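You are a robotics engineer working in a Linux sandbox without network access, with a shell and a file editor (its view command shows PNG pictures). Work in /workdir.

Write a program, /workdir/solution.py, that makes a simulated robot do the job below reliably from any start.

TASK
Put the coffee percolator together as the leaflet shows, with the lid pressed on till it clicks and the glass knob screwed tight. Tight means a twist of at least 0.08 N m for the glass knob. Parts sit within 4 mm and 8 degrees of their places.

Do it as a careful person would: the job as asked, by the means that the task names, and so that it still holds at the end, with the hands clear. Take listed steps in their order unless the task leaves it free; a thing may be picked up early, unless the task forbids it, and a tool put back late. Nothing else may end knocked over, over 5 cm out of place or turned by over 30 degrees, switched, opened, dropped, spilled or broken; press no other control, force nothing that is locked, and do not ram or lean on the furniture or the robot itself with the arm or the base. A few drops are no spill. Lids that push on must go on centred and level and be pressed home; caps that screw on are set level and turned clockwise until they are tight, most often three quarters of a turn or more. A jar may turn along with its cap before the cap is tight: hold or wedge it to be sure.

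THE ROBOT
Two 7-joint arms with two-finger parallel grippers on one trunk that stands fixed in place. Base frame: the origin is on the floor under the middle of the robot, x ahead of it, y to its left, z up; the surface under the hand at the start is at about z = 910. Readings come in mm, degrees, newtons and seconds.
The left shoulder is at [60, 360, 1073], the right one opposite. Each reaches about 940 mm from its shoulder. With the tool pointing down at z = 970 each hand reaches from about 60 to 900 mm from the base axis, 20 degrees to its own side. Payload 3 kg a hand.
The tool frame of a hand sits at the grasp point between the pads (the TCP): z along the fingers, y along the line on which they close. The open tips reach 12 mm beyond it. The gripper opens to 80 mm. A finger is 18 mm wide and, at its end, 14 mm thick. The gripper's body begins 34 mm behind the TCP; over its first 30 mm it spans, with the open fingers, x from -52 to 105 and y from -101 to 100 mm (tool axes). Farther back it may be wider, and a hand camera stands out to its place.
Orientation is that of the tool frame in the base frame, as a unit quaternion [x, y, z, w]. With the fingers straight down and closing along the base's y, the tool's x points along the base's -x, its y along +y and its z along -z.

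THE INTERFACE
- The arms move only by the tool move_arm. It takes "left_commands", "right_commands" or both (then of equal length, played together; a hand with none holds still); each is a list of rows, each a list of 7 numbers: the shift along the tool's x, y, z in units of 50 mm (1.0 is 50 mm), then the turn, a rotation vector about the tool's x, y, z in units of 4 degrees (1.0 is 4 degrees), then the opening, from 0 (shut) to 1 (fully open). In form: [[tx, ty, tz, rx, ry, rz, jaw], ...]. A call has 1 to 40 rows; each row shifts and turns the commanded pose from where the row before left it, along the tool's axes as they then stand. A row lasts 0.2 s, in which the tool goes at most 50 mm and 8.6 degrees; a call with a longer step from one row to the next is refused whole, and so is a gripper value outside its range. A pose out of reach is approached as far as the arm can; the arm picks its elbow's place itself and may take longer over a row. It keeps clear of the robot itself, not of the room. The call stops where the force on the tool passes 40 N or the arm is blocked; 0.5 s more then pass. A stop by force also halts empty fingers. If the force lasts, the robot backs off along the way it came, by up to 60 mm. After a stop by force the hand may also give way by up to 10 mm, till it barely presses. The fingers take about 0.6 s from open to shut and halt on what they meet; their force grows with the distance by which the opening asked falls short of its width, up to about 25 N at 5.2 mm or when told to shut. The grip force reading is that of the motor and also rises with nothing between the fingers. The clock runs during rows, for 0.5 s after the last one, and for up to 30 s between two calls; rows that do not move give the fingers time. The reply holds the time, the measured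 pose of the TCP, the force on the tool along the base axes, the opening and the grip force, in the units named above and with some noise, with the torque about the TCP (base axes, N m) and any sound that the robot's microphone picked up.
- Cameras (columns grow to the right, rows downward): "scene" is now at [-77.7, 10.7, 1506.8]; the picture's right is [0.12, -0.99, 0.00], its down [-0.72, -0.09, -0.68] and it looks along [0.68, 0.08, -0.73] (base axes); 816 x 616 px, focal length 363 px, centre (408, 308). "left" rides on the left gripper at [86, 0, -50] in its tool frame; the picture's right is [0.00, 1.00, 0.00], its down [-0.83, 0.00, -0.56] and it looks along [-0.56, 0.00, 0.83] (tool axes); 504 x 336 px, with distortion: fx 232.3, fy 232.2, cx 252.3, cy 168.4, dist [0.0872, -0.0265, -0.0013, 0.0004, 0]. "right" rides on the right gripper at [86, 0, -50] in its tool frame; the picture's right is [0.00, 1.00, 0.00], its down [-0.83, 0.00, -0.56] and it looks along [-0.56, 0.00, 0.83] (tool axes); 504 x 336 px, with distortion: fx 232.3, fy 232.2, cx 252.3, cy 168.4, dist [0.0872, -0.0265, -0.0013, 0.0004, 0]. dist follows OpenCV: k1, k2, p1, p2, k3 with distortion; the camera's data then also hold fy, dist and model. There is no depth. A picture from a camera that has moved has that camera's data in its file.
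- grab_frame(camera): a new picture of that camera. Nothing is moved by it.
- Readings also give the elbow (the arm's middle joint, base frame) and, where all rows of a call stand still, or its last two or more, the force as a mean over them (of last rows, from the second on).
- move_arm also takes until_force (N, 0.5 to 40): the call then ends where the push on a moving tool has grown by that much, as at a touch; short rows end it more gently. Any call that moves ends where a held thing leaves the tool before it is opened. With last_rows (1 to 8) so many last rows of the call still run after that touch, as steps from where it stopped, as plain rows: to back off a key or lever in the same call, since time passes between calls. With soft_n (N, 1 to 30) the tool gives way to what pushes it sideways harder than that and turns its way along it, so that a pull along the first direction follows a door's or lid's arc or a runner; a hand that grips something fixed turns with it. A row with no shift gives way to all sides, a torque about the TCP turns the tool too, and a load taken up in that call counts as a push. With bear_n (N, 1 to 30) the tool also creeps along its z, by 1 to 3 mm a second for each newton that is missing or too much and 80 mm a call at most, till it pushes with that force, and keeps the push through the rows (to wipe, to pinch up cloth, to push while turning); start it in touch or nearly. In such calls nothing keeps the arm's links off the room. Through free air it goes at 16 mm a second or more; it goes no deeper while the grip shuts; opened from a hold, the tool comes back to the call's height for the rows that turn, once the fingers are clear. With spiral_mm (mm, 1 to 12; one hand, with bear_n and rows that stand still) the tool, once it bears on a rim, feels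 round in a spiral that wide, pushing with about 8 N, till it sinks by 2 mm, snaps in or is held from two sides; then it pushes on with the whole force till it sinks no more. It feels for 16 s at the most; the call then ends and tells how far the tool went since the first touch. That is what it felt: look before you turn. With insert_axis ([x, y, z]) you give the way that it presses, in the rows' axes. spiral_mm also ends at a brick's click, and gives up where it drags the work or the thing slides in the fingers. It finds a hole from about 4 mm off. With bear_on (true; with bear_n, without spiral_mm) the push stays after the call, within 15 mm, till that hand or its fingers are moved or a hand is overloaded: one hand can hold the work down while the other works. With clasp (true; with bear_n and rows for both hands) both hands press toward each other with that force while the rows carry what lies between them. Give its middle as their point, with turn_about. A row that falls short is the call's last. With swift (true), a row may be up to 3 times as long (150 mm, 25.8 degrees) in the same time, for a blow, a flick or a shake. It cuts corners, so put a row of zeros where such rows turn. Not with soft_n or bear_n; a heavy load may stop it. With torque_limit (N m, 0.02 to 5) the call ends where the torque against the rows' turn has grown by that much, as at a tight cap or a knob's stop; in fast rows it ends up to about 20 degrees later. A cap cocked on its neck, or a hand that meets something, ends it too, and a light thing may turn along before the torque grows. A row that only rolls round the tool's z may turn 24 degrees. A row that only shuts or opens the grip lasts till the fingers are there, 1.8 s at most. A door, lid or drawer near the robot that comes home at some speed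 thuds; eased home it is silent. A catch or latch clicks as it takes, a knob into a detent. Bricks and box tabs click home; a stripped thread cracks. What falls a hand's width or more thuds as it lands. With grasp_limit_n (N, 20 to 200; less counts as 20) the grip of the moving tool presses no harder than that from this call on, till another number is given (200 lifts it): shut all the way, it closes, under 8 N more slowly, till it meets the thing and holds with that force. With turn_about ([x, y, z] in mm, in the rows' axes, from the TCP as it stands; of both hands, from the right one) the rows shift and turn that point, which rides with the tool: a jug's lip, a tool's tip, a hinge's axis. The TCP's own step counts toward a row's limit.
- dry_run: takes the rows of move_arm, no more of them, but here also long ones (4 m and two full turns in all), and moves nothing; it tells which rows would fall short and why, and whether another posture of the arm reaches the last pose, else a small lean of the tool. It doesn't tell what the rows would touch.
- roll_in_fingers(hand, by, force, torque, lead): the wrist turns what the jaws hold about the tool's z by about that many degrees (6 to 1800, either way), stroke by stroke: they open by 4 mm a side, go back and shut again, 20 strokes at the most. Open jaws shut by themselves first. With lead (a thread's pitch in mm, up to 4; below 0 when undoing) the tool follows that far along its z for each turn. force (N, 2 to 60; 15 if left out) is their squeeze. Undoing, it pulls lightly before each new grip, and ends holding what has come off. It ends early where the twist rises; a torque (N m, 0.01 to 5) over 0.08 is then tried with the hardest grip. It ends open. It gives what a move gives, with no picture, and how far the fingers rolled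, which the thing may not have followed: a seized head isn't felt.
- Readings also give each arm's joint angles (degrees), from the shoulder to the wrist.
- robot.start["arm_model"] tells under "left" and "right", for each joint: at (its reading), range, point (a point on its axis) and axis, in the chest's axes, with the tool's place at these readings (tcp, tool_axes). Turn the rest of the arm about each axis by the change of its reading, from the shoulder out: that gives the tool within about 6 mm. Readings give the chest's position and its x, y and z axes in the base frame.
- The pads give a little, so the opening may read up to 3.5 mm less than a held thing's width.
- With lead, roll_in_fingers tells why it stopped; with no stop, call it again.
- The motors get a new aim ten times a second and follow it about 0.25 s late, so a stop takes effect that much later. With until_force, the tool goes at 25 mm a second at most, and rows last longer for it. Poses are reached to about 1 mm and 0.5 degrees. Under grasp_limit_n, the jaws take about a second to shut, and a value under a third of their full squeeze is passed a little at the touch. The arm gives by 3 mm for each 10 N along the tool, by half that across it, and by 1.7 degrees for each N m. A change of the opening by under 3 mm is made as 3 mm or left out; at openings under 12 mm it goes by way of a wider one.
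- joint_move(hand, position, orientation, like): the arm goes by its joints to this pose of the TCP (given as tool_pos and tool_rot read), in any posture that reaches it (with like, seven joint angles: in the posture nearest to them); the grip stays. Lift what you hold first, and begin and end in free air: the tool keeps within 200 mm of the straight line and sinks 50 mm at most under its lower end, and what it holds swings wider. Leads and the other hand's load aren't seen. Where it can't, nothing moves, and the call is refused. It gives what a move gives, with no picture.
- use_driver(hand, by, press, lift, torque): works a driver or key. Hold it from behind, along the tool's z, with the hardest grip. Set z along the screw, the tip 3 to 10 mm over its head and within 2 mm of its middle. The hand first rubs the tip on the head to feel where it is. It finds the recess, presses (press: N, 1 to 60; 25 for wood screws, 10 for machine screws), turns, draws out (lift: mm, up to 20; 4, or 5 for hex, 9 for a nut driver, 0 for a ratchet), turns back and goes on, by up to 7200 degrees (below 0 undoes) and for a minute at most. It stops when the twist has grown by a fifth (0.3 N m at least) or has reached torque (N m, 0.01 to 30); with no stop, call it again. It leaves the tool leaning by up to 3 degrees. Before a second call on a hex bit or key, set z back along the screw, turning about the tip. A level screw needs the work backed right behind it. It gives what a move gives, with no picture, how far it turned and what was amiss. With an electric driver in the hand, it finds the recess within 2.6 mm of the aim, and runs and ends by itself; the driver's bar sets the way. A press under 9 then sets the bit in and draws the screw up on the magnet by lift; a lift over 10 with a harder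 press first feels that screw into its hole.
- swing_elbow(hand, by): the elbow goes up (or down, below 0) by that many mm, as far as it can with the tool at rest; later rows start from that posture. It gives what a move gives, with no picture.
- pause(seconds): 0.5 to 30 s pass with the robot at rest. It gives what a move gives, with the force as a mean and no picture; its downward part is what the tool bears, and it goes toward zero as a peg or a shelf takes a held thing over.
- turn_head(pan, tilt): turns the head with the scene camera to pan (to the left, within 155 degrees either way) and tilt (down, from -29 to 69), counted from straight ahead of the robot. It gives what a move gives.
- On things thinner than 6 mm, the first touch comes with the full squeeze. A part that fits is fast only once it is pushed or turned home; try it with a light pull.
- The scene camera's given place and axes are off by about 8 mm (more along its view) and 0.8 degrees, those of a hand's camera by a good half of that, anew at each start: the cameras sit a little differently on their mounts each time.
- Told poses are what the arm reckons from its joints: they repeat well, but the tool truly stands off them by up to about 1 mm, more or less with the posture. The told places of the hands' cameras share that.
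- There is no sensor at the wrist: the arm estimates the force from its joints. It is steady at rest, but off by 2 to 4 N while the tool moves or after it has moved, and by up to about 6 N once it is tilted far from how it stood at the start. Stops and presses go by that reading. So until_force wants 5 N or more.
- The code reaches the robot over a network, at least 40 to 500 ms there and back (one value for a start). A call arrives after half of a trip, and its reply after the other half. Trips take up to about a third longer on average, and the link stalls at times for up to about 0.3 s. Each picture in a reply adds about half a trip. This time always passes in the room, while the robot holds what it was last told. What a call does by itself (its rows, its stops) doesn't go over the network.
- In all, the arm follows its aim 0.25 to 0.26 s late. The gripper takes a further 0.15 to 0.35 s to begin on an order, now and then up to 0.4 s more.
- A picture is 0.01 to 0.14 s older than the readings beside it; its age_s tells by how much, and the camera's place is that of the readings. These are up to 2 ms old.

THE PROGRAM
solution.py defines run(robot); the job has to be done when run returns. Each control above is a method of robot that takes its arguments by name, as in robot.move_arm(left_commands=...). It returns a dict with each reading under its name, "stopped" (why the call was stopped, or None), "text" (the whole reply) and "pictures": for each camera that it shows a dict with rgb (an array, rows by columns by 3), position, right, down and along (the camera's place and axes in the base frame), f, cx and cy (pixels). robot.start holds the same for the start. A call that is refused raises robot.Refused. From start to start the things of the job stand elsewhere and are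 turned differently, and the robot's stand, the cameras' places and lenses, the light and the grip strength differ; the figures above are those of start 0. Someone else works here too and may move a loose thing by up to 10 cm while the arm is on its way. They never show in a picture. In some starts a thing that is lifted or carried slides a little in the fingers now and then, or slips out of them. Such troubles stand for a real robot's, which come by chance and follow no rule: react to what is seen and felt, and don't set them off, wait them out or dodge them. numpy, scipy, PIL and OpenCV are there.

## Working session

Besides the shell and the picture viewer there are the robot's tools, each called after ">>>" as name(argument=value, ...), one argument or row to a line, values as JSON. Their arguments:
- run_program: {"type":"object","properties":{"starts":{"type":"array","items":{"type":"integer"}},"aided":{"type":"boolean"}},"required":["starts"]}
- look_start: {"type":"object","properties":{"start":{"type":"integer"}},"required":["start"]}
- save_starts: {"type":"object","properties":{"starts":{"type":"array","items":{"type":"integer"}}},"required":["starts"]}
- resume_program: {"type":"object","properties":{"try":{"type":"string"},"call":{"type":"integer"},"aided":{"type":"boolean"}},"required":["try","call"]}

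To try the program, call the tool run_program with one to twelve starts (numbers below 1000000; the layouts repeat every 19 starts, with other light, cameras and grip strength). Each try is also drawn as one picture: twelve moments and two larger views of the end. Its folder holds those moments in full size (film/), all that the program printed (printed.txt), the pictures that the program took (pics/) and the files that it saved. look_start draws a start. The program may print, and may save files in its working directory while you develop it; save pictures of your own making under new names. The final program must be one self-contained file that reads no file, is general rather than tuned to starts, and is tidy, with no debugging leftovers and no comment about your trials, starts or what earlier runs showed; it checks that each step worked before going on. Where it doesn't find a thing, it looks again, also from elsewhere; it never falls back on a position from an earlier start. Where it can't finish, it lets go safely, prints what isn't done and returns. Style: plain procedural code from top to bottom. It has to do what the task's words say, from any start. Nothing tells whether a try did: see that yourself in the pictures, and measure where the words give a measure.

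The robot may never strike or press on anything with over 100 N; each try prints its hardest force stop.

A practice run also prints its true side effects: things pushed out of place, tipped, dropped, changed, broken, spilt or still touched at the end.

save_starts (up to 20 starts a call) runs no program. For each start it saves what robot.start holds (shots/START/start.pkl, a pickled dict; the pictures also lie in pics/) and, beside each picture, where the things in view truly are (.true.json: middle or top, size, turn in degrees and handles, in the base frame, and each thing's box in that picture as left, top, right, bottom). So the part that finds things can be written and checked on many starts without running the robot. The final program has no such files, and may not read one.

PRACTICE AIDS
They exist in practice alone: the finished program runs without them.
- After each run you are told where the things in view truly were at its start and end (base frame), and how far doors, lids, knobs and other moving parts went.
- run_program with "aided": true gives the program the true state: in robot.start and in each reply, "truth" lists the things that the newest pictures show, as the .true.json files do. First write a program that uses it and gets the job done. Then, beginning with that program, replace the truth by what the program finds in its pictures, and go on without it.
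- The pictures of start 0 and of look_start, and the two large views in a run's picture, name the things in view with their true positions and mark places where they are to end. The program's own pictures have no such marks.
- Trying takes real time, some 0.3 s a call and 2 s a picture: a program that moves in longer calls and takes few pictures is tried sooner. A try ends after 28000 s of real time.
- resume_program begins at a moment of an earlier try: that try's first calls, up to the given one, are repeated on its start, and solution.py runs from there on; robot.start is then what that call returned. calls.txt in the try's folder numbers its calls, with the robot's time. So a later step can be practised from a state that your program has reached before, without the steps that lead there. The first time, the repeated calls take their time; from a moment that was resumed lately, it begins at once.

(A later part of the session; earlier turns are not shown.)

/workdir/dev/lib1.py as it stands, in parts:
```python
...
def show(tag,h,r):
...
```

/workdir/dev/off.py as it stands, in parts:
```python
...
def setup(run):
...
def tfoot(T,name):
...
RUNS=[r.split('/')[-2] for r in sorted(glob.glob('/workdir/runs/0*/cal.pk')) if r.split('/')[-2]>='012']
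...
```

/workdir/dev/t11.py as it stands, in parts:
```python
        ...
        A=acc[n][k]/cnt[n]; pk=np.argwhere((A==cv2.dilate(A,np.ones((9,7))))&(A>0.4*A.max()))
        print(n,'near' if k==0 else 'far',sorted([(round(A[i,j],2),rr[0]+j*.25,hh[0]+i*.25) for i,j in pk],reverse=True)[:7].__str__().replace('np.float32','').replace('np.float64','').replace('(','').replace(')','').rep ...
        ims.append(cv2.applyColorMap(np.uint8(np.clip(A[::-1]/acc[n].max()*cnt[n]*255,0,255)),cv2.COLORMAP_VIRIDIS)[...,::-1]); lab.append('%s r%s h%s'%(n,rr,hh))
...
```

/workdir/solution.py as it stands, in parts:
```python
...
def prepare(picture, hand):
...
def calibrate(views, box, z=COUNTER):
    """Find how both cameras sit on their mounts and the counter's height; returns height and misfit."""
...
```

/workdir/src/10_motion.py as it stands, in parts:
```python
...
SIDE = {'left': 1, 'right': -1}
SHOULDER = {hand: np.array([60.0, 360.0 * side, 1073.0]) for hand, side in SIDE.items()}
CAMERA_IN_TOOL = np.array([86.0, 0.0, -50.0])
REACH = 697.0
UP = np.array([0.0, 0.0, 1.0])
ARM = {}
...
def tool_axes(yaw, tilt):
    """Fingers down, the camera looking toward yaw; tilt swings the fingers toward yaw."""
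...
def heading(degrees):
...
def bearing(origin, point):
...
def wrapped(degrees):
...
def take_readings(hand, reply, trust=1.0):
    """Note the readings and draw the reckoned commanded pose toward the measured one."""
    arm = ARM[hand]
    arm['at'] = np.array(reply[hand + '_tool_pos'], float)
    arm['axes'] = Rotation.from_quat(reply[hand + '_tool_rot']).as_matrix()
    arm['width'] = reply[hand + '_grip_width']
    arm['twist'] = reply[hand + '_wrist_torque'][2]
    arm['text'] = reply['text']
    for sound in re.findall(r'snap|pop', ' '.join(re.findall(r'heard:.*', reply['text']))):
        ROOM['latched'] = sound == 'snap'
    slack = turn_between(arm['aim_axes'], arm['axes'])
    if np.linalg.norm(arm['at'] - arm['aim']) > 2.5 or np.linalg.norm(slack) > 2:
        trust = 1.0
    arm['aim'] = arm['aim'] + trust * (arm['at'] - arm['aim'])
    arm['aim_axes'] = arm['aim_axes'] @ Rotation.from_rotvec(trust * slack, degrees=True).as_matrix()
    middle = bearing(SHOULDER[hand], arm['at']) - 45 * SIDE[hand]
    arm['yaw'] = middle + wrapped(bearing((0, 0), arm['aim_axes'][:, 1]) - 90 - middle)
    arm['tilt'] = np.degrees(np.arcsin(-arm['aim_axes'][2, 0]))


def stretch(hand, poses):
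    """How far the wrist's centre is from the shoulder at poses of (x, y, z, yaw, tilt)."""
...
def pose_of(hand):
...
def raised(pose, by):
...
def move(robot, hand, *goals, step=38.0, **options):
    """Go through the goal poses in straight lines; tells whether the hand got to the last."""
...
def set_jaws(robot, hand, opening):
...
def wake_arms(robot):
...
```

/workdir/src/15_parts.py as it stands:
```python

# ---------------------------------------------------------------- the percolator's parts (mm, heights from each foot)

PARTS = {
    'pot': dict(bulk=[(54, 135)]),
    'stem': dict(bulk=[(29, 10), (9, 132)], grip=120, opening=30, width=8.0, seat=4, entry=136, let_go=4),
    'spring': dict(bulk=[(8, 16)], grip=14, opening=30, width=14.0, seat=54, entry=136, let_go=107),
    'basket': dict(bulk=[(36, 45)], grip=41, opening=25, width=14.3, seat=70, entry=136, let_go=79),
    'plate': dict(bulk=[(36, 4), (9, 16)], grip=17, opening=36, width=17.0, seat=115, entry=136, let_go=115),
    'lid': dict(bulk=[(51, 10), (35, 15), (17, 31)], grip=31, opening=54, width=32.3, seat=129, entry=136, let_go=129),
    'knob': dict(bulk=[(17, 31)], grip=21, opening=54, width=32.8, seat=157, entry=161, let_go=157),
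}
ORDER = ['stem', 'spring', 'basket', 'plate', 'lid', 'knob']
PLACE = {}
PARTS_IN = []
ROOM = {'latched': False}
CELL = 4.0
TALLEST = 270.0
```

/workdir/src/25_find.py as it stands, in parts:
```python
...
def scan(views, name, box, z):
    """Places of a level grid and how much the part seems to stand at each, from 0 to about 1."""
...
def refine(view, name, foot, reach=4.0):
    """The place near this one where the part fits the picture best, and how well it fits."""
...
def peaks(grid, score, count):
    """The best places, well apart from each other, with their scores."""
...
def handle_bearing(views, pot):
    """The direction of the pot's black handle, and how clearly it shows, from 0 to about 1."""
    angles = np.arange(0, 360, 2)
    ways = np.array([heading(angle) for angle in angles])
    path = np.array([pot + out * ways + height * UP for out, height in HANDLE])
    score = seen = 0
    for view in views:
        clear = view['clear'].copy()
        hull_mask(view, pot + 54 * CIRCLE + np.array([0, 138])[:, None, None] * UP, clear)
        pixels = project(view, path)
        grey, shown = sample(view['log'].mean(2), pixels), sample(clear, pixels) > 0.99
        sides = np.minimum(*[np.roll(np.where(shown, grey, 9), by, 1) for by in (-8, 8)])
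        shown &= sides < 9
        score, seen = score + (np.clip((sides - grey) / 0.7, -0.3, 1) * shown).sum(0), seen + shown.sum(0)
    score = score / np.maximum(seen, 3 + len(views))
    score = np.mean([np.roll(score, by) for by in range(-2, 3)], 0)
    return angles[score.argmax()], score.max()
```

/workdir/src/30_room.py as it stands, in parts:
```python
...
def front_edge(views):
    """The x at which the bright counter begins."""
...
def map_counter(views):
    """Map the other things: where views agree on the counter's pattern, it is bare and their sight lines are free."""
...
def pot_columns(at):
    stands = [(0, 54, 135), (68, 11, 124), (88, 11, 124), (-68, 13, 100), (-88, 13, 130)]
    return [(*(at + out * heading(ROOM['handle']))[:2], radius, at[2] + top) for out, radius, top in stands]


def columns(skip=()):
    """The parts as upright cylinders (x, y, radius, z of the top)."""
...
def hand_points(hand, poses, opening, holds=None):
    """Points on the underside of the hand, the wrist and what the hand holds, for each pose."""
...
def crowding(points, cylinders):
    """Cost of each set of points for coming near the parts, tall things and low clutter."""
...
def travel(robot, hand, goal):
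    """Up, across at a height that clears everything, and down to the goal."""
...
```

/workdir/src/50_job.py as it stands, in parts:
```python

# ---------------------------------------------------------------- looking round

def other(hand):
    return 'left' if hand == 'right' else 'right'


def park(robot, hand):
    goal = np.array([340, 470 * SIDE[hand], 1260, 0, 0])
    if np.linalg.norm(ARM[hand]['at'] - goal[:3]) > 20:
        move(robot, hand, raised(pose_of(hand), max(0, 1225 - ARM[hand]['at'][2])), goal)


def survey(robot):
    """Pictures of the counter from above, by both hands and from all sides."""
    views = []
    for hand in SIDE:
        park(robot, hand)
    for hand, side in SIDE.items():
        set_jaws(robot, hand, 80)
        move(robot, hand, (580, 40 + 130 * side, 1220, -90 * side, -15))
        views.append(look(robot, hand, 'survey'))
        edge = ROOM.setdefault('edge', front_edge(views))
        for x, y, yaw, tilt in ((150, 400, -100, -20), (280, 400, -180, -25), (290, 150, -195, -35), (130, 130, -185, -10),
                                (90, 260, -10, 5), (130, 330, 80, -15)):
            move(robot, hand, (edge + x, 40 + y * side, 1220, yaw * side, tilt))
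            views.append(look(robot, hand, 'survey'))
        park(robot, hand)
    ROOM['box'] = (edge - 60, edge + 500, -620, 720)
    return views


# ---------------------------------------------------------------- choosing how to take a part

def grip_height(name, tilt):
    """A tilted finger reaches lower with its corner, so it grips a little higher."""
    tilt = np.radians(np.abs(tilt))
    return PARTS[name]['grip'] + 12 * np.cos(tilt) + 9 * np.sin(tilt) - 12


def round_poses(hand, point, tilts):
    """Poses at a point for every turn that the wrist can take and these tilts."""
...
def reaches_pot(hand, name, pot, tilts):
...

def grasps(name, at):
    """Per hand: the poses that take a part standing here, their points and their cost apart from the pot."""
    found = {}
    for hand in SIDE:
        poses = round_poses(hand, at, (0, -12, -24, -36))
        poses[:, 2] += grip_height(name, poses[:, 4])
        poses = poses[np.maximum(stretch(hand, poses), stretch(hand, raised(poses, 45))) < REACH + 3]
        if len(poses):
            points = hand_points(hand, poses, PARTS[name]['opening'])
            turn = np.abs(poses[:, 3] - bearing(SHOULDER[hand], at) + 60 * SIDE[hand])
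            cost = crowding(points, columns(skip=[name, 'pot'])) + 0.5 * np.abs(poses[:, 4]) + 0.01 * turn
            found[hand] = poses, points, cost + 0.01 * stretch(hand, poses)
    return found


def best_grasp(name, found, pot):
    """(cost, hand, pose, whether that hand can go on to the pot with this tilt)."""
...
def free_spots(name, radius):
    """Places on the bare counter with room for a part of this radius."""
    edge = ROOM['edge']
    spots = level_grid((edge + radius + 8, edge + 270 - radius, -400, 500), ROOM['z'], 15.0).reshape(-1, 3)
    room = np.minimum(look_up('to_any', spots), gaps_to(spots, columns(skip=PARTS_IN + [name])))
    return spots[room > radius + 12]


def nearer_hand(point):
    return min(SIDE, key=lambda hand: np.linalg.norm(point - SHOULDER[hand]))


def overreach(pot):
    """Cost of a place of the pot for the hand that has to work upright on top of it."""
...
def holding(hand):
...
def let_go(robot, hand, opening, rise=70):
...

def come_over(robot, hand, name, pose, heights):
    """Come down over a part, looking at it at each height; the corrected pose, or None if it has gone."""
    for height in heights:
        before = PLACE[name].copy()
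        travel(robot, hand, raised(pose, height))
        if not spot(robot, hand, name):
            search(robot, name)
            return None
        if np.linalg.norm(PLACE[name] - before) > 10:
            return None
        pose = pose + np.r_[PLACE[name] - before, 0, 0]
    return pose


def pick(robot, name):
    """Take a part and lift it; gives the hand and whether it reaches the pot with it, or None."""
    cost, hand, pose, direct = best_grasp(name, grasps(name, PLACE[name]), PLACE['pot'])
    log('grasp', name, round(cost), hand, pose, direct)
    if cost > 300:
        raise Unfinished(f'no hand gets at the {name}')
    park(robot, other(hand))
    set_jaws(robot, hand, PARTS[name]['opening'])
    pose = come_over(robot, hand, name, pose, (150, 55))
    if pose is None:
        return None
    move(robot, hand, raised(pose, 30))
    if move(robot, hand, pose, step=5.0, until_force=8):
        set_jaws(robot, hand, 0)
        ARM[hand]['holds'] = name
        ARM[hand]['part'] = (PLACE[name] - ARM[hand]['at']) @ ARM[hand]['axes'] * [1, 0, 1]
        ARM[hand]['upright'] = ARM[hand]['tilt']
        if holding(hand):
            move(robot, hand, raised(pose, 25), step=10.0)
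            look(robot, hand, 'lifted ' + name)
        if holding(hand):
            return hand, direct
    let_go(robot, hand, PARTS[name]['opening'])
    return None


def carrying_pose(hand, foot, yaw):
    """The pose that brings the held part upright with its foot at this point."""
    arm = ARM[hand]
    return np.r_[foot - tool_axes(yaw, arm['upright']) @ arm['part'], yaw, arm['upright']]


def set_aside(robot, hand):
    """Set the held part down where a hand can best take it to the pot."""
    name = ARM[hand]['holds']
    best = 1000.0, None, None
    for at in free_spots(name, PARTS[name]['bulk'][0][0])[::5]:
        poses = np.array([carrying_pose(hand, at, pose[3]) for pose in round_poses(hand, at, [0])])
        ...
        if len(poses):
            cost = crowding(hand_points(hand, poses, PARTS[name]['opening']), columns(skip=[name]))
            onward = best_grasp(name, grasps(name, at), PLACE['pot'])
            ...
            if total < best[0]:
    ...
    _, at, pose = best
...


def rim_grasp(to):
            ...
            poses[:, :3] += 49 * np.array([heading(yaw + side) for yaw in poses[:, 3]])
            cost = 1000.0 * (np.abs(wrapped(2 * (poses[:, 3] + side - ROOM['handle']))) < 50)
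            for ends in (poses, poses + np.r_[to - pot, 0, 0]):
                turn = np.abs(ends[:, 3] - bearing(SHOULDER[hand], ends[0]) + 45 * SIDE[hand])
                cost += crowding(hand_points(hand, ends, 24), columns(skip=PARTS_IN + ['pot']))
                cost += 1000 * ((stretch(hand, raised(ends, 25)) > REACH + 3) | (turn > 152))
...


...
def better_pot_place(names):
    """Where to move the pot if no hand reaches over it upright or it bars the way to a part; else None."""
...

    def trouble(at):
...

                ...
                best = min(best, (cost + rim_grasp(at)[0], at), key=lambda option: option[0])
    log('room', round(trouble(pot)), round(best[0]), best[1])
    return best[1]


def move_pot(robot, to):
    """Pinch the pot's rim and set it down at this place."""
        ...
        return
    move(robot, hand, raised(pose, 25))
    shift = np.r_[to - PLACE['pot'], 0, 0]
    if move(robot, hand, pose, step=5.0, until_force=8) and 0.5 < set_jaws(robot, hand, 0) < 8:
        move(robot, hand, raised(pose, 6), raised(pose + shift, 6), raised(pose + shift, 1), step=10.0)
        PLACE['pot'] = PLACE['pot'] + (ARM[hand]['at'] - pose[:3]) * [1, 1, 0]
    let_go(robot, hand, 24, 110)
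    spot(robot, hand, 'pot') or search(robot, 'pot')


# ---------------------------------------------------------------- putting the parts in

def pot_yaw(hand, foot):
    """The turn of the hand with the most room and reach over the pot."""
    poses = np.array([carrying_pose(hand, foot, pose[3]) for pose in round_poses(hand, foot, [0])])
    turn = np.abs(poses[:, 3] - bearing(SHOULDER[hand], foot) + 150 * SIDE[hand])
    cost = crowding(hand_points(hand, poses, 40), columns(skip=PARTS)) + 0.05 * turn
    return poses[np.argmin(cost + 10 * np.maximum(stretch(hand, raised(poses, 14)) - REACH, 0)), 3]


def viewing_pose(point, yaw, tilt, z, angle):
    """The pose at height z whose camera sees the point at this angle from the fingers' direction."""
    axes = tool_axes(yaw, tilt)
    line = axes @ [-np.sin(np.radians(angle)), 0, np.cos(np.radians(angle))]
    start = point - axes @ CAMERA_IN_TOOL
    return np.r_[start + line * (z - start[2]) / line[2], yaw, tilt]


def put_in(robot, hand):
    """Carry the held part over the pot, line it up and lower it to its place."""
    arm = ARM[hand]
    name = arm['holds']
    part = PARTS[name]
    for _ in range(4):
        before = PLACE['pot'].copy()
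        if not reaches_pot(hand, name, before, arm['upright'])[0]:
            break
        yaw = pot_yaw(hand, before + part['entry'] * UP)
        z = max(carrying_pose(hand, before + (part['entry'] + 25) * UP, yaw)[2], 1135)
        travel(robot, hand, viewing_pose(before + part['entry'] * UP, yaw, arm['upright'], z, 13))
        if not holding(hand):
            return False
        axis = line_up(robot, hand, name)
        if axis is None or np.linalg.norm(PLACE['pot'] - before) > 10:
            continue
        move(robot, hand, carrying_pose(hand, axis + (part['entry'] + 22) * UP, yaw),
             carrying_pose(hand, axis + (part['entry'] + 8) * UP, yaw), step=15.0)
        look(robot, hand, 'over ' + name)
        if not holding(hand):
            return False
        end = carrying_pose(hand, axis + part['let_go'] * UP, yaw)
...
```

```bash
cd /workdir && cp src/50_job.py dev/old_job.py && python - <<'E'
p='src/15_parts.py'
open(p,'w').write('''

# ---------------------------------------------------------------- the percolator's parts (mm, heights from each foot)

# bulk: cylinders (radius, top) that hold the part; least: the lowest match at which a picture shows it;
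# grip, opening, width: height of the grasp, the jaws' opening before it and in it;
# entry, let_go, seat: height of the foot where it meets the pot's parts, where it is let go and where it rests;
# view: height and angle from which the hand that holds it looks at the pot.
PARTS = {
    'pot': dict(bulk=[(54, 135)], least=0.14),
    'stem': dict(bulk=[(29, 10), (9, 132)], least=0.10, grip=120, opening=30, width=8.0,
                 entry=136, let_go=4, seat=4, view=(320, 11)),
    'spring': dict(bulk=[(8, 16)], least=0.15, grip=14, opening=30, width=14.0,
                   entry=136, let_go=107, seat=54, view=(225, 16)),
    'basket': dict(bulk=[(36, 45)], least=0.14, grip=41, opening=25, width=14.3,
                   entry=136, let_go=79, seat=70, view=(225, 13)),
    'plate': dict(bulk=[(36, 4), (9, 16)], least=0.12, grip=17, opening=36, width=17.0,
                  entry=136, let_go=115, seat=115, view=(225, 15)),
    'lid': dict(bulk=[(51, 10), (35, 15), (17, 31)], least=0.09, grip=31, opening=54, width=32.3,
                entry=136, let_go=129, seat=129, view=(310, 12)),
    'knob': dict(bulk=[(17, 31)], least=0.10, grip=21, opening=54, width=32.8,
                 entry=161, let_go=157, seat=157, view=(240, 21)),
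}
ORDER = ['stem', 'spring', 'basket', 'plate', 'lid', 'knob']
PLACE = {}
PARTS_IN = []
NOT_THERE = []
MISSED_GRASPS = []
ROOM = {'latched': False, 'surveys': 0}
CELL = 4.0
TALLEST = 270.0


class Unfinished(Exception):
    pass
''')
p='src/30_room.py'; s=open(p).read()
s=s.replace("""    return [(*(at + out * heading(ROOM['handle']))[:2], radius, at[2] + top) for out, radius, top in stands]
""","""    stands += [(0, radius, PARTS[name]['seat'] + top) for name in PARTS_IN[4:] for radius, top in PARTS[name]['bulk']]
    return [(*(at + out * heading(ROOM['handle']))[:2], radius, at[2] + top) for out, radius, top in stands]
""")
open(p,'w').write(s)
open('src/40_look.py','w').write('''

# ---------------------------------------------------------------- looking round

def other(hand):
    return 'left' if hand == 'right' else 'right'


def nearer_hand(point):
    return min(SIDE, key=lambda hand: np.linalg.norm(point - SHOULDER[hand]))


def park(robot, hand):
    goal = np.array([340, 470 * SIDE[hand], 1260, 0, 0])
    if np.linalg.norm(ARM[hand]['at'] - goal[:3]) > 20:
        move(robot, hand, raised(pose_of(hand), max(0, 1225 - ARM[hand]['at'][2])), goal)


def look(robot, hand):
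    reply = robot.grab_frame(camera=hand)
    take_readings(hand, reply, 0.0)
    return prepare(reply['pictures'][hand], hand)


def viewing_pose(point, yaw, tilt, z, angle):
    """The pose at height z whose camera sees the point at this angle from the fingers' direction."""
    axes = tool_axes(yaw, tilt)
    line = axes @ [-np.sin(np.radians(angle)), 0, np.cos(np.radians(angle))]
    start = point - axes @ CAMERA_IN_TOOL
    return np.r_[start + line * (z - start[2]) / line[2], yaw, tilt]


def survey(robot):
    """Pictures of the counter from above, by both hands and from all sides; each survey stands a little elsewhere."""
    views = []
    middle = 40 + (0, -45, 45)[ROOM['surveys'] % 3]
    ROOM['surveys'] += 1
    for hand in SIDE:
        park(robot, hand)
    for hand, side in SIDE.items():
        set_jaws(robot, hand, 80)
        move(robot, hand, (580, middle + 130 * side, 1220, -90 * side, -15))
        views.append(look(robot, hand))
        edge = ROOM.setdefault('edge', front_edge(views))
        for x, y, yaw, tilt in ((150, 400, -100, -20), (280, 400, -180, -25), (290, 150, -195, -35),
                                (130, 130, -185, -10), (90, 260, -10, 5), (130, 330, 80, -15)):
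            move(robot, hand, (edge + x, middle + y * side, 1220, yaw * side, tilt))
            views.append(look(robot, hand))
        park(robot, hand)
    ROOM['box'] = (edge - 60, edge + 500, -620, 720)
    return views


def shape_of(name):
    """What to look for and the height of its foot: a pot that has its lid on is told by the lid."""
    return ('lid', PARTS['lid']['seat']) if name == 'pot' and 'lid' in PARTS_IN else (name, 0)


def candidates(views, name, box, count):
    """The likeliest places of a part on the counter, with their scores."""
    shape, height = shape_of(name)
    grid, score = scan(views, shape, box, ROOM['z'] + height)
    grid[..., 2] = ROOM['z']
    depth = grid[..., 0] - ROOM['edge']
    score *= (depth > 0) * np.clip((450 - depth) / 120, 0.3, 1)
    for neighbour, at in PLACE.items():
        if neighbour != name and all(arm['holds'] != neighbour for arm in ARM.values()):
            apart = PARTS[neighbour]['bulk'][0][0] + PARTS[name]['bulk'][0][0] / 2
            score *= np.linalg.norm(grid - at, axis=-1) > apart - 4
    for missing, at in NOT_THERE if len(views) > 1 else ():
        score *= 1 - 0.35 * (missing == name) * (np.linalg.norm(grid - at, axis=-1) < 12)
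    return peaks(grid, score, count)


def find_parts(views):
    """Note the likeliest place of each part that is still on the counter and map what else is there."""
    PLACE.clear()
    scores = {}
    for name in ('pot', 'lid', 'basket', 'plate', 'stem', 'knob', 'spring'):
        if name not in PARTS_IN:
            box = (ROOM['edge'] - 60, ROOM['edge'] + 460, -560, 640)
            at, scores[name] = candidates(views, name, box, 1)[0]
            PLACE[name] = at
        if name == 'pot':
            ROOM['handle'], ROOM['handle_seen_at'] = handle_bearing(views, at), at
    map_counter(views)
    log('found', ROOM['handle'], {n: (PLACE[n][:2].round().tolist(), round(float(scores[n]), 2)) for n in PLACE})  #DEV
    return scores


def find_handle(robot):
    """Look at the pot from three sides for the direction of its handle."""
    pot = PLACE['pot']
    hand = nearer_hand(pot)
    park(robot, other(hand))
    set_jaws(robot, hand, 80)
    views = []
    for turn in (-170, 70, -50):
        yaw = bearing(SHOULDER[hand], pot) + turn * SIDE[hand]
        travel(robot, hand, viewing_pose(pot + 100 * UP, yaw, 0, 1220, 26))
        views.append(look(robot, hand))
    ROOM['handle'], ROOM['handle_seen_at'] = handle_bearing(views, pot), pot
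    log('handle', ROOM['handle'])  #DEV


def spot(view, name):
    """Find a part in one near picture, where it was or moved from there; tells whether it shows."""
    before = PLACE[name]
    shape, height = shape_of(name)
    best = PARTS[shape]['least'], None
    for at, score in candidates([view], name, before[[0, 0, 1, 1]] + [-170, 170, -170, 170], 4):
        foot, fit = refine(view, shape, at + height * UP, 7.0)
        match = score * fit * (1.6 if np.linalg.norm((foot - before)[:2]) < 6 else 1)
        if match > best[0]:
            best = match, foot - height * UP
    log('spot', name, round(best[0], 2), best[1], off(name, best[1]))  #DEV
    if best[1] is not None:
        PLACE[name] = best[1]
    return best[1] is not None


def search(robot, hand, name):
    """Look for a part that is not where it was: from higher up, then all over the counter."""
    yaw = bearing(SHOULDER[hand], PLACE[name]) - 90 * SIDE[hand]
    travel(robot, hand, viewing_pose(PLACE[name], yaw, 0, 1220, 24))
    if spot(look(robot, hand), name):
        return
    NOT_THERE.append((name, PLACE[name]))
    for _ in range(2):
        if find_parts(survey(robot))[name] > 0.35:
            return
    raise Unfinished(f'the {name} is nowhere to be seen standing on the counter')


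def stem_tip(view):
    """The point of the counter under the stem's tip, or None if no tip shows near the pot's middle."""
    foot, fit = refine(view, 'tip', PLACE['pot'], 9.0)
    log('tip', round(fit, 2), (foot - PLACE['pot']).round(1), off('stem', foot))  #DEV
    return foot if fit > 0.2 else None
''')
p='src/25_find.py'; s=open(p).read()
s=s.replace('''handle, and how clearly it shows, from 0 to about 1."""''','''handle."""''').replace("    return angles[score.argmax()], score.max()","    return angles[score.argmax()]")
open(p,'w').write(s)

s=open('dev/old_job.py').read()
a=s.index('# ---------------------------------------------------------------- choosing how'); b=s.index('# ---------------------------------------------------------------- putting the parts in')
s='\n\n'+s[a:b]
s=s.replace('''def nearer_hand(point):
    return min(SIDE, key=lambda hand: np.linalg.norm(point - SHOULDER[hand]))


''','')
s=s.replace("skip=PARTS_IN + [name]","skip=[name]").replace("skip=PARTS_IN + ['pot']","skip=['pot']")
s=s.replace("""            found[hand] = poses, points, cost + 0.01 * stretch(hand, poses)
""","""            found[hand] = poses, points, cost + 0.01 * stretch(hand, poses) + miss_cost(hand, poses)
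""")
s=s.replace('''def grasps(name, at):''','''def miss_cost(hand, poses):
    """Cost of poses for being like one that came to nothing."""
    return sum(60 * (np.abs(poses - pose) < [12, 12, 12, 40, 15]).all(1) for by, pose in MISSED_GRASPS if by == hand)


def grasps(name, at):''')
a=s.index('def come_over'); b=s.index('def carrying_pose')
s=s[:a]+'''def come_over(robot, hand, name, pose, heights):
    """Come down over a part, looking at it at each height; the corrected pose, or None if that is off."""
    for height in heights:
        before = PLACE[name]
        if not travel(robot, hand, raised(pose, height)) and ARM[hand]['stopped']:
            MISSED_GRASPS.append((hand, pose))
            move(robot, hand, raised(pose_of(hand), 60))
            return None
        if not spot(look(robot, hand), name):
            search(robot, hand, name)
            return None
        if np.linalg.norm(PLACE[name] - before) > 10:
            return None
        pose = pose + np.r_[PLACE[name] - before, 0, 0]
    return pose


def close_in(robot, hand, pose):
    """Lower the open fingers the last stretch and shut them; tells whether they got there."""
    if move(robot, hand, raised(pose, 30)) and move(robot, hand, pose, step=5.0, until_force=8):
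        set_jaws(robot, hand, 0)
        return True
    return False


def pick(robot, name):
    """Take a part and lift it; gives the hand and whether it reaches the pot with it, or None."""
    cost, hand, pose, direct = best_grasp(name, grasps(name, PLACE[name]), PLACE['pot'])
    log('grasp', name, round(cost), hand, pose, direct)  #DEV
    if cost > 300:
        raise Unfinished(f'no hand gets at the {name}')
    park(robot, other(hand))
    set_jaws(robot, hand, PARTS[name]['opening'])
    pose = come_over(robot, hand, name, pose, (150, 55))
    if pose is None:
        return None
    arm = ARM[hand]
    if close_in(robot, hand, pose):
        arm.update(holds=name, upright=arm['tilt'], part=(PLACE[name] - arm['at']) @ arm['axes'] * [1, 0, 1])
        if holding(hand):
            move(robot, hand, raised(pose, 25), step=10.0)
            return hand, direct
    MISSED_GRASPS.append((hand, pose))
    let_go(robot, hand, PARTS[name]['opening'])
    return None


'''+s[b:]
s=s.replace("""    log('room', round(trouble(pot)), round(best[0]), best[1])""","""    log('room', round(trouble(pot)), round(best[0]), best[1])  #DEV""")
s=s.replace("""            cost = 1000.0 * (np.abs(wrapped(2 * (poses[:, 3] + side - ROOM['handle']))) < 50)
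""","""            cost = 1000.0 * (np.abs(wrapped(2 * (poses[:, 3] + side - ROOM['handle']))) < 50) + miss_cost(hand, poses)
""")
a=s.index("    move(robot, hand, raised(pose, 25))\n    shift")
s=s[:a]+'''    shift = np.r_[to - PLACE['pot'], 0, 0]
    if close_in(robot, hand, pose) and 0.5 < ARM[hand]['width'] < 8:
        move(robot, hand, raised(pose, 6), raised(pose + shift, 6), raised(pose + shift, 1), step=10.0)
        PLACE['pot'] = PLACE['pot'] + (ARM[hand]['at'] - pose[:3]) * [1, 1, 0]
    else:
        MISSED_GRASPS.append((hand, pose))
    let_go(robot, hand, 24, 110)
    if not spot(look(robot, hand), 'pot'):
        search(robot, hand, 'pot')
'''
open('src/50_job.py','w').write(s)
p='src/10_motion.py'; s=open(p).read()
s=s.replace("""    arm['twist'] = reply[hand + '_wrist_torque'][2]
    arm['text'] = reply['text']
""","""    arm['stopped'] = reply.get('stopped')
""")
open(p,'w').write(s)
open('src/60_fit.py','w').write('''

# ---------------------------------------------------------------- putting the parts in

def pot_yaw(hand, foot):
    """The turn of the hand with the most room and reach over the pot."""
    poses = np.array([carrying_pose(hand, foot, pose[3]) for pose in round_poses(hand, foot, [0])])
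    turn = np.abs(poses[:, 3] - bearing(SHOULDER[hand], foot) + 150 * SIDE[hand])
    cost = crowding(hand_points(hand, poses, 40), columns(skip=PARTS)) + 0.05 * turn
    return poses[np.argmin(cost + 10 * np.maximum(stretch(hand, raised(poses, 14)) - REACH, 0)), 3]


def line_up(view, name):
    """The point of the counter under the axis that the part goes onto, or None if that does not show."""
    before = PLACE['pot']
    if not spot(view, 'pot') or np.linalg.norm(PLACE['pot'] - before) > 10:
        return None
    return stem_tip(view) if name in ('spring', 'basket', 'plate') else PLACE['pot']


def lower_in(robot, hand, axis, yaw):
    """Lower the held part along the axis till it touches; tells whether it got deep enough."""
    arm = ARM[hand]
    name = arm['holds']
    part = PARTS[name]
    goal = carrying_pose(hand, axis + part['let_go'] * UP, yaw)
    end = raised(goal, 0.5 if name == 'knob' else -0.5)
    if name != 'knob':
        end = raised(end, max(axis[2] + 141 - hand_points(hand, end, 40)[0, 16:65, 2].min(), 0))
    move(robot, hand, end, step=2.5, until_force=6)
    log('depth', name, round(arm['at'][2] - goal[2], 1))  #DEV
    return name in ('lid', 'knob') or arm['at'][2] - goal[2] < 0.5 * (part['entry'] - part['let_go'])


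def put_in(robot, hand):
    """Carry the held part over the pot, line it up and lower it; tells whether it was let go in its place."""
    arm = ARM[hand]
    name = arm['holds']
    part = PARTS[name]
    for attempt in range(5):
        pot = PLACE['pot']
        if not reaches_pot(hand, name, pot, arm['upright'])[0]:
            break
        yaw = pot_yaw(hand, pot + part['entry'] * UP)
        height, angle = part['view']
        travel(robot, hand, viewing_pose(pot + 135 * UP, yaw, arm['upright'], pot[2] + height + 15 * attempt, angle))
        axis = line_up(look(robot, hand), name)
        if axis is not None and holding(hand):
            move(robot, hand, *[carrying_pose(hand, axis + (part['entry'] + by) * UP, yaw) for by in (22, 8)], step=15.0)
            look(robot, hand)  #DEV
            if holding(hand) and lower_in(robot, hand, axis, yaw):
                look(robot, hand)  #DEV
                let_go(robot, hand, part['opening'], 45)
                return True
            move(robot, hand, carrying_pose(hand, axis + (part['entry'] + 22) * UP, yaw), step=10.0)
        if not holding(hand):
            return False
    set_aside(robot, hand)
    search(robot, hand, 'pot')
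    return False


def sits_right(view, name):
    """Whether the picture shows the part seated in the pot."""
    if not spot(view, 'pot'):
        return False
    if name in ('stem', 'spring'):
        return stem_tip(view) is not None
    foot, fit = refine(view, name, PLACE['pot'] + PARTS[name]['seat'] * UP)
    log('sits', name, round(fit, 2), (foot - PLACE['pot']).round(1))  #DEV
    return fit > {'basket': 0.3, 'plate': 0.3, 'lid': 0.2, 'knob': 0.1}[name]


def check_seated(robot, hand, name):
    """Look at the pot, from other sides if need be; tells whether the part is in its place."""
    PARTS_IN.append(name)
    at = PLACE.pop(name)
    poses = [(ARM[hand]['yaw'], ARM[hand]['tilt'])]
    poses += [(bearing(SHOULDER[hand], PLACE['pot']) + turn * SIDE[hand], 0) for turn in (-90, 0)]
    for yaw, tilt in poses:
        travel(robot, hand, viewing_pose(PLACE['pot'] + 135 * UP, yaw, tilt, PLACE['pot'][2] + 235, 22))
        if sits_right(look(robot, hand), name):
            return True
    PLACE[PARTS_IN.pop()] = at
    return False


def fit_part(robot, name):
    for _ in range(12):
        if np.linalg.norm(PLACE['pot'] - ROOM['handle_seen_at']) > 10:
            find_handle(robot)
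        to = better_pot_place(ORDER[ORDER.index(name):]) if name != 'knob' else None
        if to is not None:
            move_pot(robot, to)
            continue
        taken = pick(robot, name)
        if taken is None:
            continue
        hand, direct = taken
        if not direct:
            set_aside(robot, hand)
        elif put_in(robot, hand):
            if check_seated(robot, hand, name):
                return
            raise Unfinished(f'the {name} does not sit right in the pot')
        if ARM[hand]['holds']:
            log('LOST', name)  #DEV
            look(robot, hand)  #DEV
            let_go(robot, hand, 60)
            search(robot, hand, name)
    raise Unfinished(f'the {name} would not go into its place')


# ---------------------------------------------------------------- pressing the lid home and screwing the knob tight

def upright_over_pot(robot, hand):
    """Bring the open hand upright over the lid; gives the pose for gripping the knob on it."""
    set_jaws(robot, hand, 46)
    for _ in range(4):
        pot = PLACE['pot']
        pose = np.r_[pot + 176 * UP, bearing(SHOULDER[hand], pot) - 90 * SIDE[hand], 0]
        pose = come_over(robot, hand, 'pot', pose, (55,))
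        if pose is not None:
            return pose
    raise Unfinished('the hand does not get over the lid')


def press_home(robot, hand, pose):
    """Press on the lid with a finger on each side of its neck, harder and harder, till it clicks."""
    set_jaws(robot, hand, 44)
    move(robot, hand, pose, step=10.0)
    move(robot, hand, raised(pose, -28), step=2.0, until_force=6)
    for force in (12, 22, 32):
        if not ROOM['latched']:
            take_readings(hand, robot.move_arm(**{hand + '_commands': [[0.0] * 6 + [44 / 80]] * 8}, bear_n=force))
    move(robot, hand, raised(pose, 5), step=8.0)
    log('latched', ROOM['latched'])  #DEV


def close_lid(robot):
    for _ in range(3):
        hand = nearer_hand(PLACE['pot'])
        park(robot, other(hand))
        pose = upright_over_pot(robot, hand)
        press_home(robot, hand, pose)
        move(robot, hand, raised(pose, 50))
        if ROOM['latched']:
            return
    raise Unfinished('the lid did not click home')


def wedge_pose(hand):
    """Shut fingertips beside the pot's wall, where the handle or the spout will soon run against them."""
    pot = PLACE['pot']
    best = np.inf, None
    for aside in range(-10, 75, 5):
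        angle = bearing(pot, SHOULDER[hand]) - aside * SIDE[hand]
        pose = np.r_[pot + 74 * heading(angle) + 85 * UP, wrapped(angle + 180), 50]
        spin = (ROOM['handle'] - angle) % 180
        cost = crowding(hand_points(hand, [pose, drawn_back(pose, 110)], 0), columns(skip=PARTS)).max()
        cost += 0.1 * spin + 0.1 * abs(aside - 25) + 1000 * (not 28 < spin < 150 or stretch(hand, pose) > REACH)
        if cost < best[0]:
            best = cost, pose
    return best[1]


def drawn_back(pose, by):
    return pose - np.r_[by * tool_axes(*pose[3:])[:, 2], 0, 0]


def turn_knob(robot, hand, pose):
    """Turn the knob till the twist has twice risen to the mark with the lid latched; tells whether it did."""
    firm = free = 0
    for _ in range(12):
        if not ROOM['latched']:
            press_home(robot, hand, pose)
            move(robot, hand, raised(pose, -1), step=5.0, until_force=8)
        reply = robot.roll_in_fingers(hand=hand, by=360, torque=0.14, lead=3)
        take_readings(hand, reply)
        look(robot, hand)  #DEV
        ARM[hand]['jaw'] = ARM[hand]['width']
        risen = 'rose' in reply['text']
        firm, free = firm + risen, free + (not risen and ROOM['latched'])
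        if firm == 2 or free == 3:
            break
    return firm == 2


def screw_knob(robot):
    """One hand turns the knob while the other stands in the way of the pot, which would turn along."""
    for _ in range(3):
        find_handle(robot)
        hand = nearer_hand(PLACE['pot'])
        helper = other(hand)
        park(robot, hand)
        set_jaws(robot, helper, 0)
        travel(robot, helper, drawn_back(wedge_pose(helper), 110))
        pose = upright_over_pot(robot, hand)
        tight = False
        if np.linalg.norm(PLACE['pot'] - ROOM['handle_seen_at']) < 10 and close_in(robot, hand, raised(pose, 2)):
            wedge = wedge_pose(helper)
            move(robot, helper, drawn_back(wedge, 110), drawn_back(wedge, 30))
            move(robot, helper, wedge, step=5.0, until_force=8)
            tight = turn_knob(robot, hand, pose)
            move(robot, helper, drawn_back(wedge, 110))
        let_go(robot, hand, 54, 70)
        park(robot, helper)
        if not ROOM['latched']:
            close_lid(robot)
        if tight:
            return
    raise Unfinished('the knob is not tight')


def run(robot):
    wake_arms(robot)
    try:
        views = survey(robot)
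        ROOM['z'] = calibrate(views, ROOM['box'])[0]
        log('cal', ROOM['edge'], ROOM['z'], ARM['left']['fix'].round(2), ARM['right']['fix'].round(2))  #DEV
        pickle.dump((ROOM['z'], ARM['left']['fix'], ARM['right']['fix'], ROOM['edge']), open('cal.pk', 'wb'))  #DEV
        find_parts(views)
        for name in ORDER:
            fit_part(robot, name)
            if name == 'lid':
                close_lid(robot)
        screw_knob(robot)
    except Unfinished as trouble:
        print('Not done:', trouble)
    for hand in SIDE:
        park(robot, hand)
''')
E
cat > dev/devlib.py <<'E'

import pickle,sys
NAMES={'percolator pot':'pot','pump stem':'stem','basket spring':'spring','coffee basket':'basket','spreader plate':'plate','percolator lid':'lid','glass knob':'knob','percolator leaflet':'leaflet'}
TRUE={}
DEV={'n':0,'log':open('log.txt','w')}
np.set_printoptions(precision=1,suppress=True)
def log(*a):
    print(*a,file=DEV['log'],flush=True)
def off(name,p):
    if p is None or name not in TRUE: return ''
    if name=='pot' and 'lid' in PARTS_IN: name='lid'
    t=TRUE[name]; e=p[:2]-t[:2]+(2.25*heading(t[4])[:2] if name=='pot' else 0)
    return 'err %.1f %.1f%s'%(*e,' BIG' if np.hypot(*e)>2.2 else '')
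def upd(r,name=''):
    for x in r.get('truth') or []:
        if x['name'] in NAMES:
            k=NAMES[x['name']]; v=x['centre']+[x['tilt'],x['yaw']]
            if TRUE.get(k)!=v: log('   truth',name,k,v,x['foot_top_z'])
            TRUE[k]=v
class Spy:
    def __init__(s,robot):
        s.robot=robot; s.start=robot.start; s.Refused=robot.Refused; s.k=0; upd(robot.start)
    def __getattr__(s,name):
        def call(**kw):
            r=getattr(s.robot,name)(**kw); s.k+=1
            extra=[l for l in r['text'].split('\n') if not l.startswith(('time_s','left_','right_','chest','head','left joints','right joints'))]
            if name=='grab_frame':
                cam=kw['camera']; pic=dict(r['pictures'][cam]); pic['png']=cv2.imencode('.png',pic.pop('rgb'))[1]
                f=sys._getframe(2); what=(f.f_code.co_name+' '+str(f.f_locals.get('name',''))).strip()
                tag='%03d_%s'%(s.k,cam[0]); log(s.k,'shot',tag,what,[l for l in extra if 'heard' in l] or ''); upd(r,tag)
                arm={k:v for k,v in ARM.get(cam,{}).items()}; arm['at']=np.array(r[cam+'_tool_pos'],float)
                pickle.dump(dict(pic=pic,truth=r.get('truth'),TRUE=dict(TRUE),tag=what,hand=cam,arm=arm,PLACE=dict(PLACE),IN=list(PARTS_IN)),open(tag+'.pkl','wb'))
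            else:
                h=kw.get('hand') or ('left' if 'left_commands' in kw else 'right')
                if h+'_tool_pos' in r:
                    R=Rotation.from_quat(r[h+'_tool_rot']).as_matrix()
                    log(s.k,name[:4],h[0],r[h+'_tool_pos'],'y%.0f t%.1f r%.1f'%(bearing((0,0),R[:,1])-90,np.degrees(np.arcsin(-R[2,0])),np.degrees(np.arcsin(R[2,1]))),'F',r[h+'_contact_force'],'Tz',r[h+'_wrist_torque'][2],'w',r[h+'_grip_width'],'t',r['time_s'],{k:v for k,v in kw.items() if 'commands' not in k} or '',extra or '')
                else: log(s.k,name,extra)
            return r
        return call
_run=run
def run(robot):
    _run(Spy(robot))
    log('END', ROOM['latched'], {k: v for k, v in TRUE.items() if k != 'leaflet'})
E
cat > build_dev.sh <<'E'
cd /workdir; cat src/[0-9]*.py dev/devlib.py > solution.py; python -m pyflakes solution.py 2>/dev/null; python -c "import ast;ast.parse(open('solution.py').read())"
E
cat > build_final.sh <<'E'
cd /workdir; cat src/[0-9]*.py | grep -v '#DEV$' > solution.py; python -m pyflakes solution.py 2>/dev/null; python -c "import ast;ast.parse(open('solution.py').read())"
E
rm build_aided.sh; sh build_dev.sh; cd dev; cat > t26.py <<'E'
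from off import *
def log(*a): pass
def off(*a): return ''
for run in RUNS[::3]:
    D,V=setup(run); T=V[-1]['d']['TRUE']; t=time.time()
    sc=find_parts(V); print(run,round(time.time()-t,1),ROOM['handle']-T['pot'][4],{n:(round(np.linalg.norm(PLACE[n]-tfoot(T,n)),1),round(float(sc[n]),2)) for n in PLACE})
E
python t26.py | sed 's/np.float64//g'
```

```text
012_start3 16.0 360.0 {'pot': ((2.0), 0.87), 'lid': ((0.0), 0.78), 'basket': ((0.7), 0.77), 'plate': ((0.0), 0.86), 'stem': ((1.1), 0.71), 'knob': ((2.1), 1.0), 'spring': ((1.0), 0.82)}
013_start14 15.2 359.0 {'pot': ((1.1), 0.88), 'lid': ((2.1), 0.8), 'basket': ((0.7), 0.85), 'plate': ((1.1), 0.77), 'stem': ((0.5), 0.75), 'knob': ((2.2), 0.82), 'spring': ((3.0), 0.86)}
013_start2 15.2 360.0 {'pot': ((1.2), 0.86), 'lid': ((1.0), 0.77), 'basket': ((0.7), 0.85), 'plate': ((0.5), 0.83), 'stem': ((0.5), 0.74), 'knob': ((1.5), 0.8), 'spring': ((1.8), 0.88)}
014_start15 14.6 360.0 {'pot': ((1.4), 0.88), 'lid': ((1.1), 0.81), 'basket': ((0.0), 0.88), 'plate': ((1.1), 0.87), 'stem': ((1.0), 0.68), 'knob': ((1.0), 0.73), 'spring': ((1.8), 0.75)}
014_start23 14.2 360.0 {'pot': ((0.2), 0.9), 'lid': ((0.7), 0.83), 'basket': ((1.0), 0.86), 'plate': ((0.7), 0.85), 'stem': ((1.6), 0.63), 'knob': ((1.0), 0.77), 'spring': ((1.6), 0.91)}
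```

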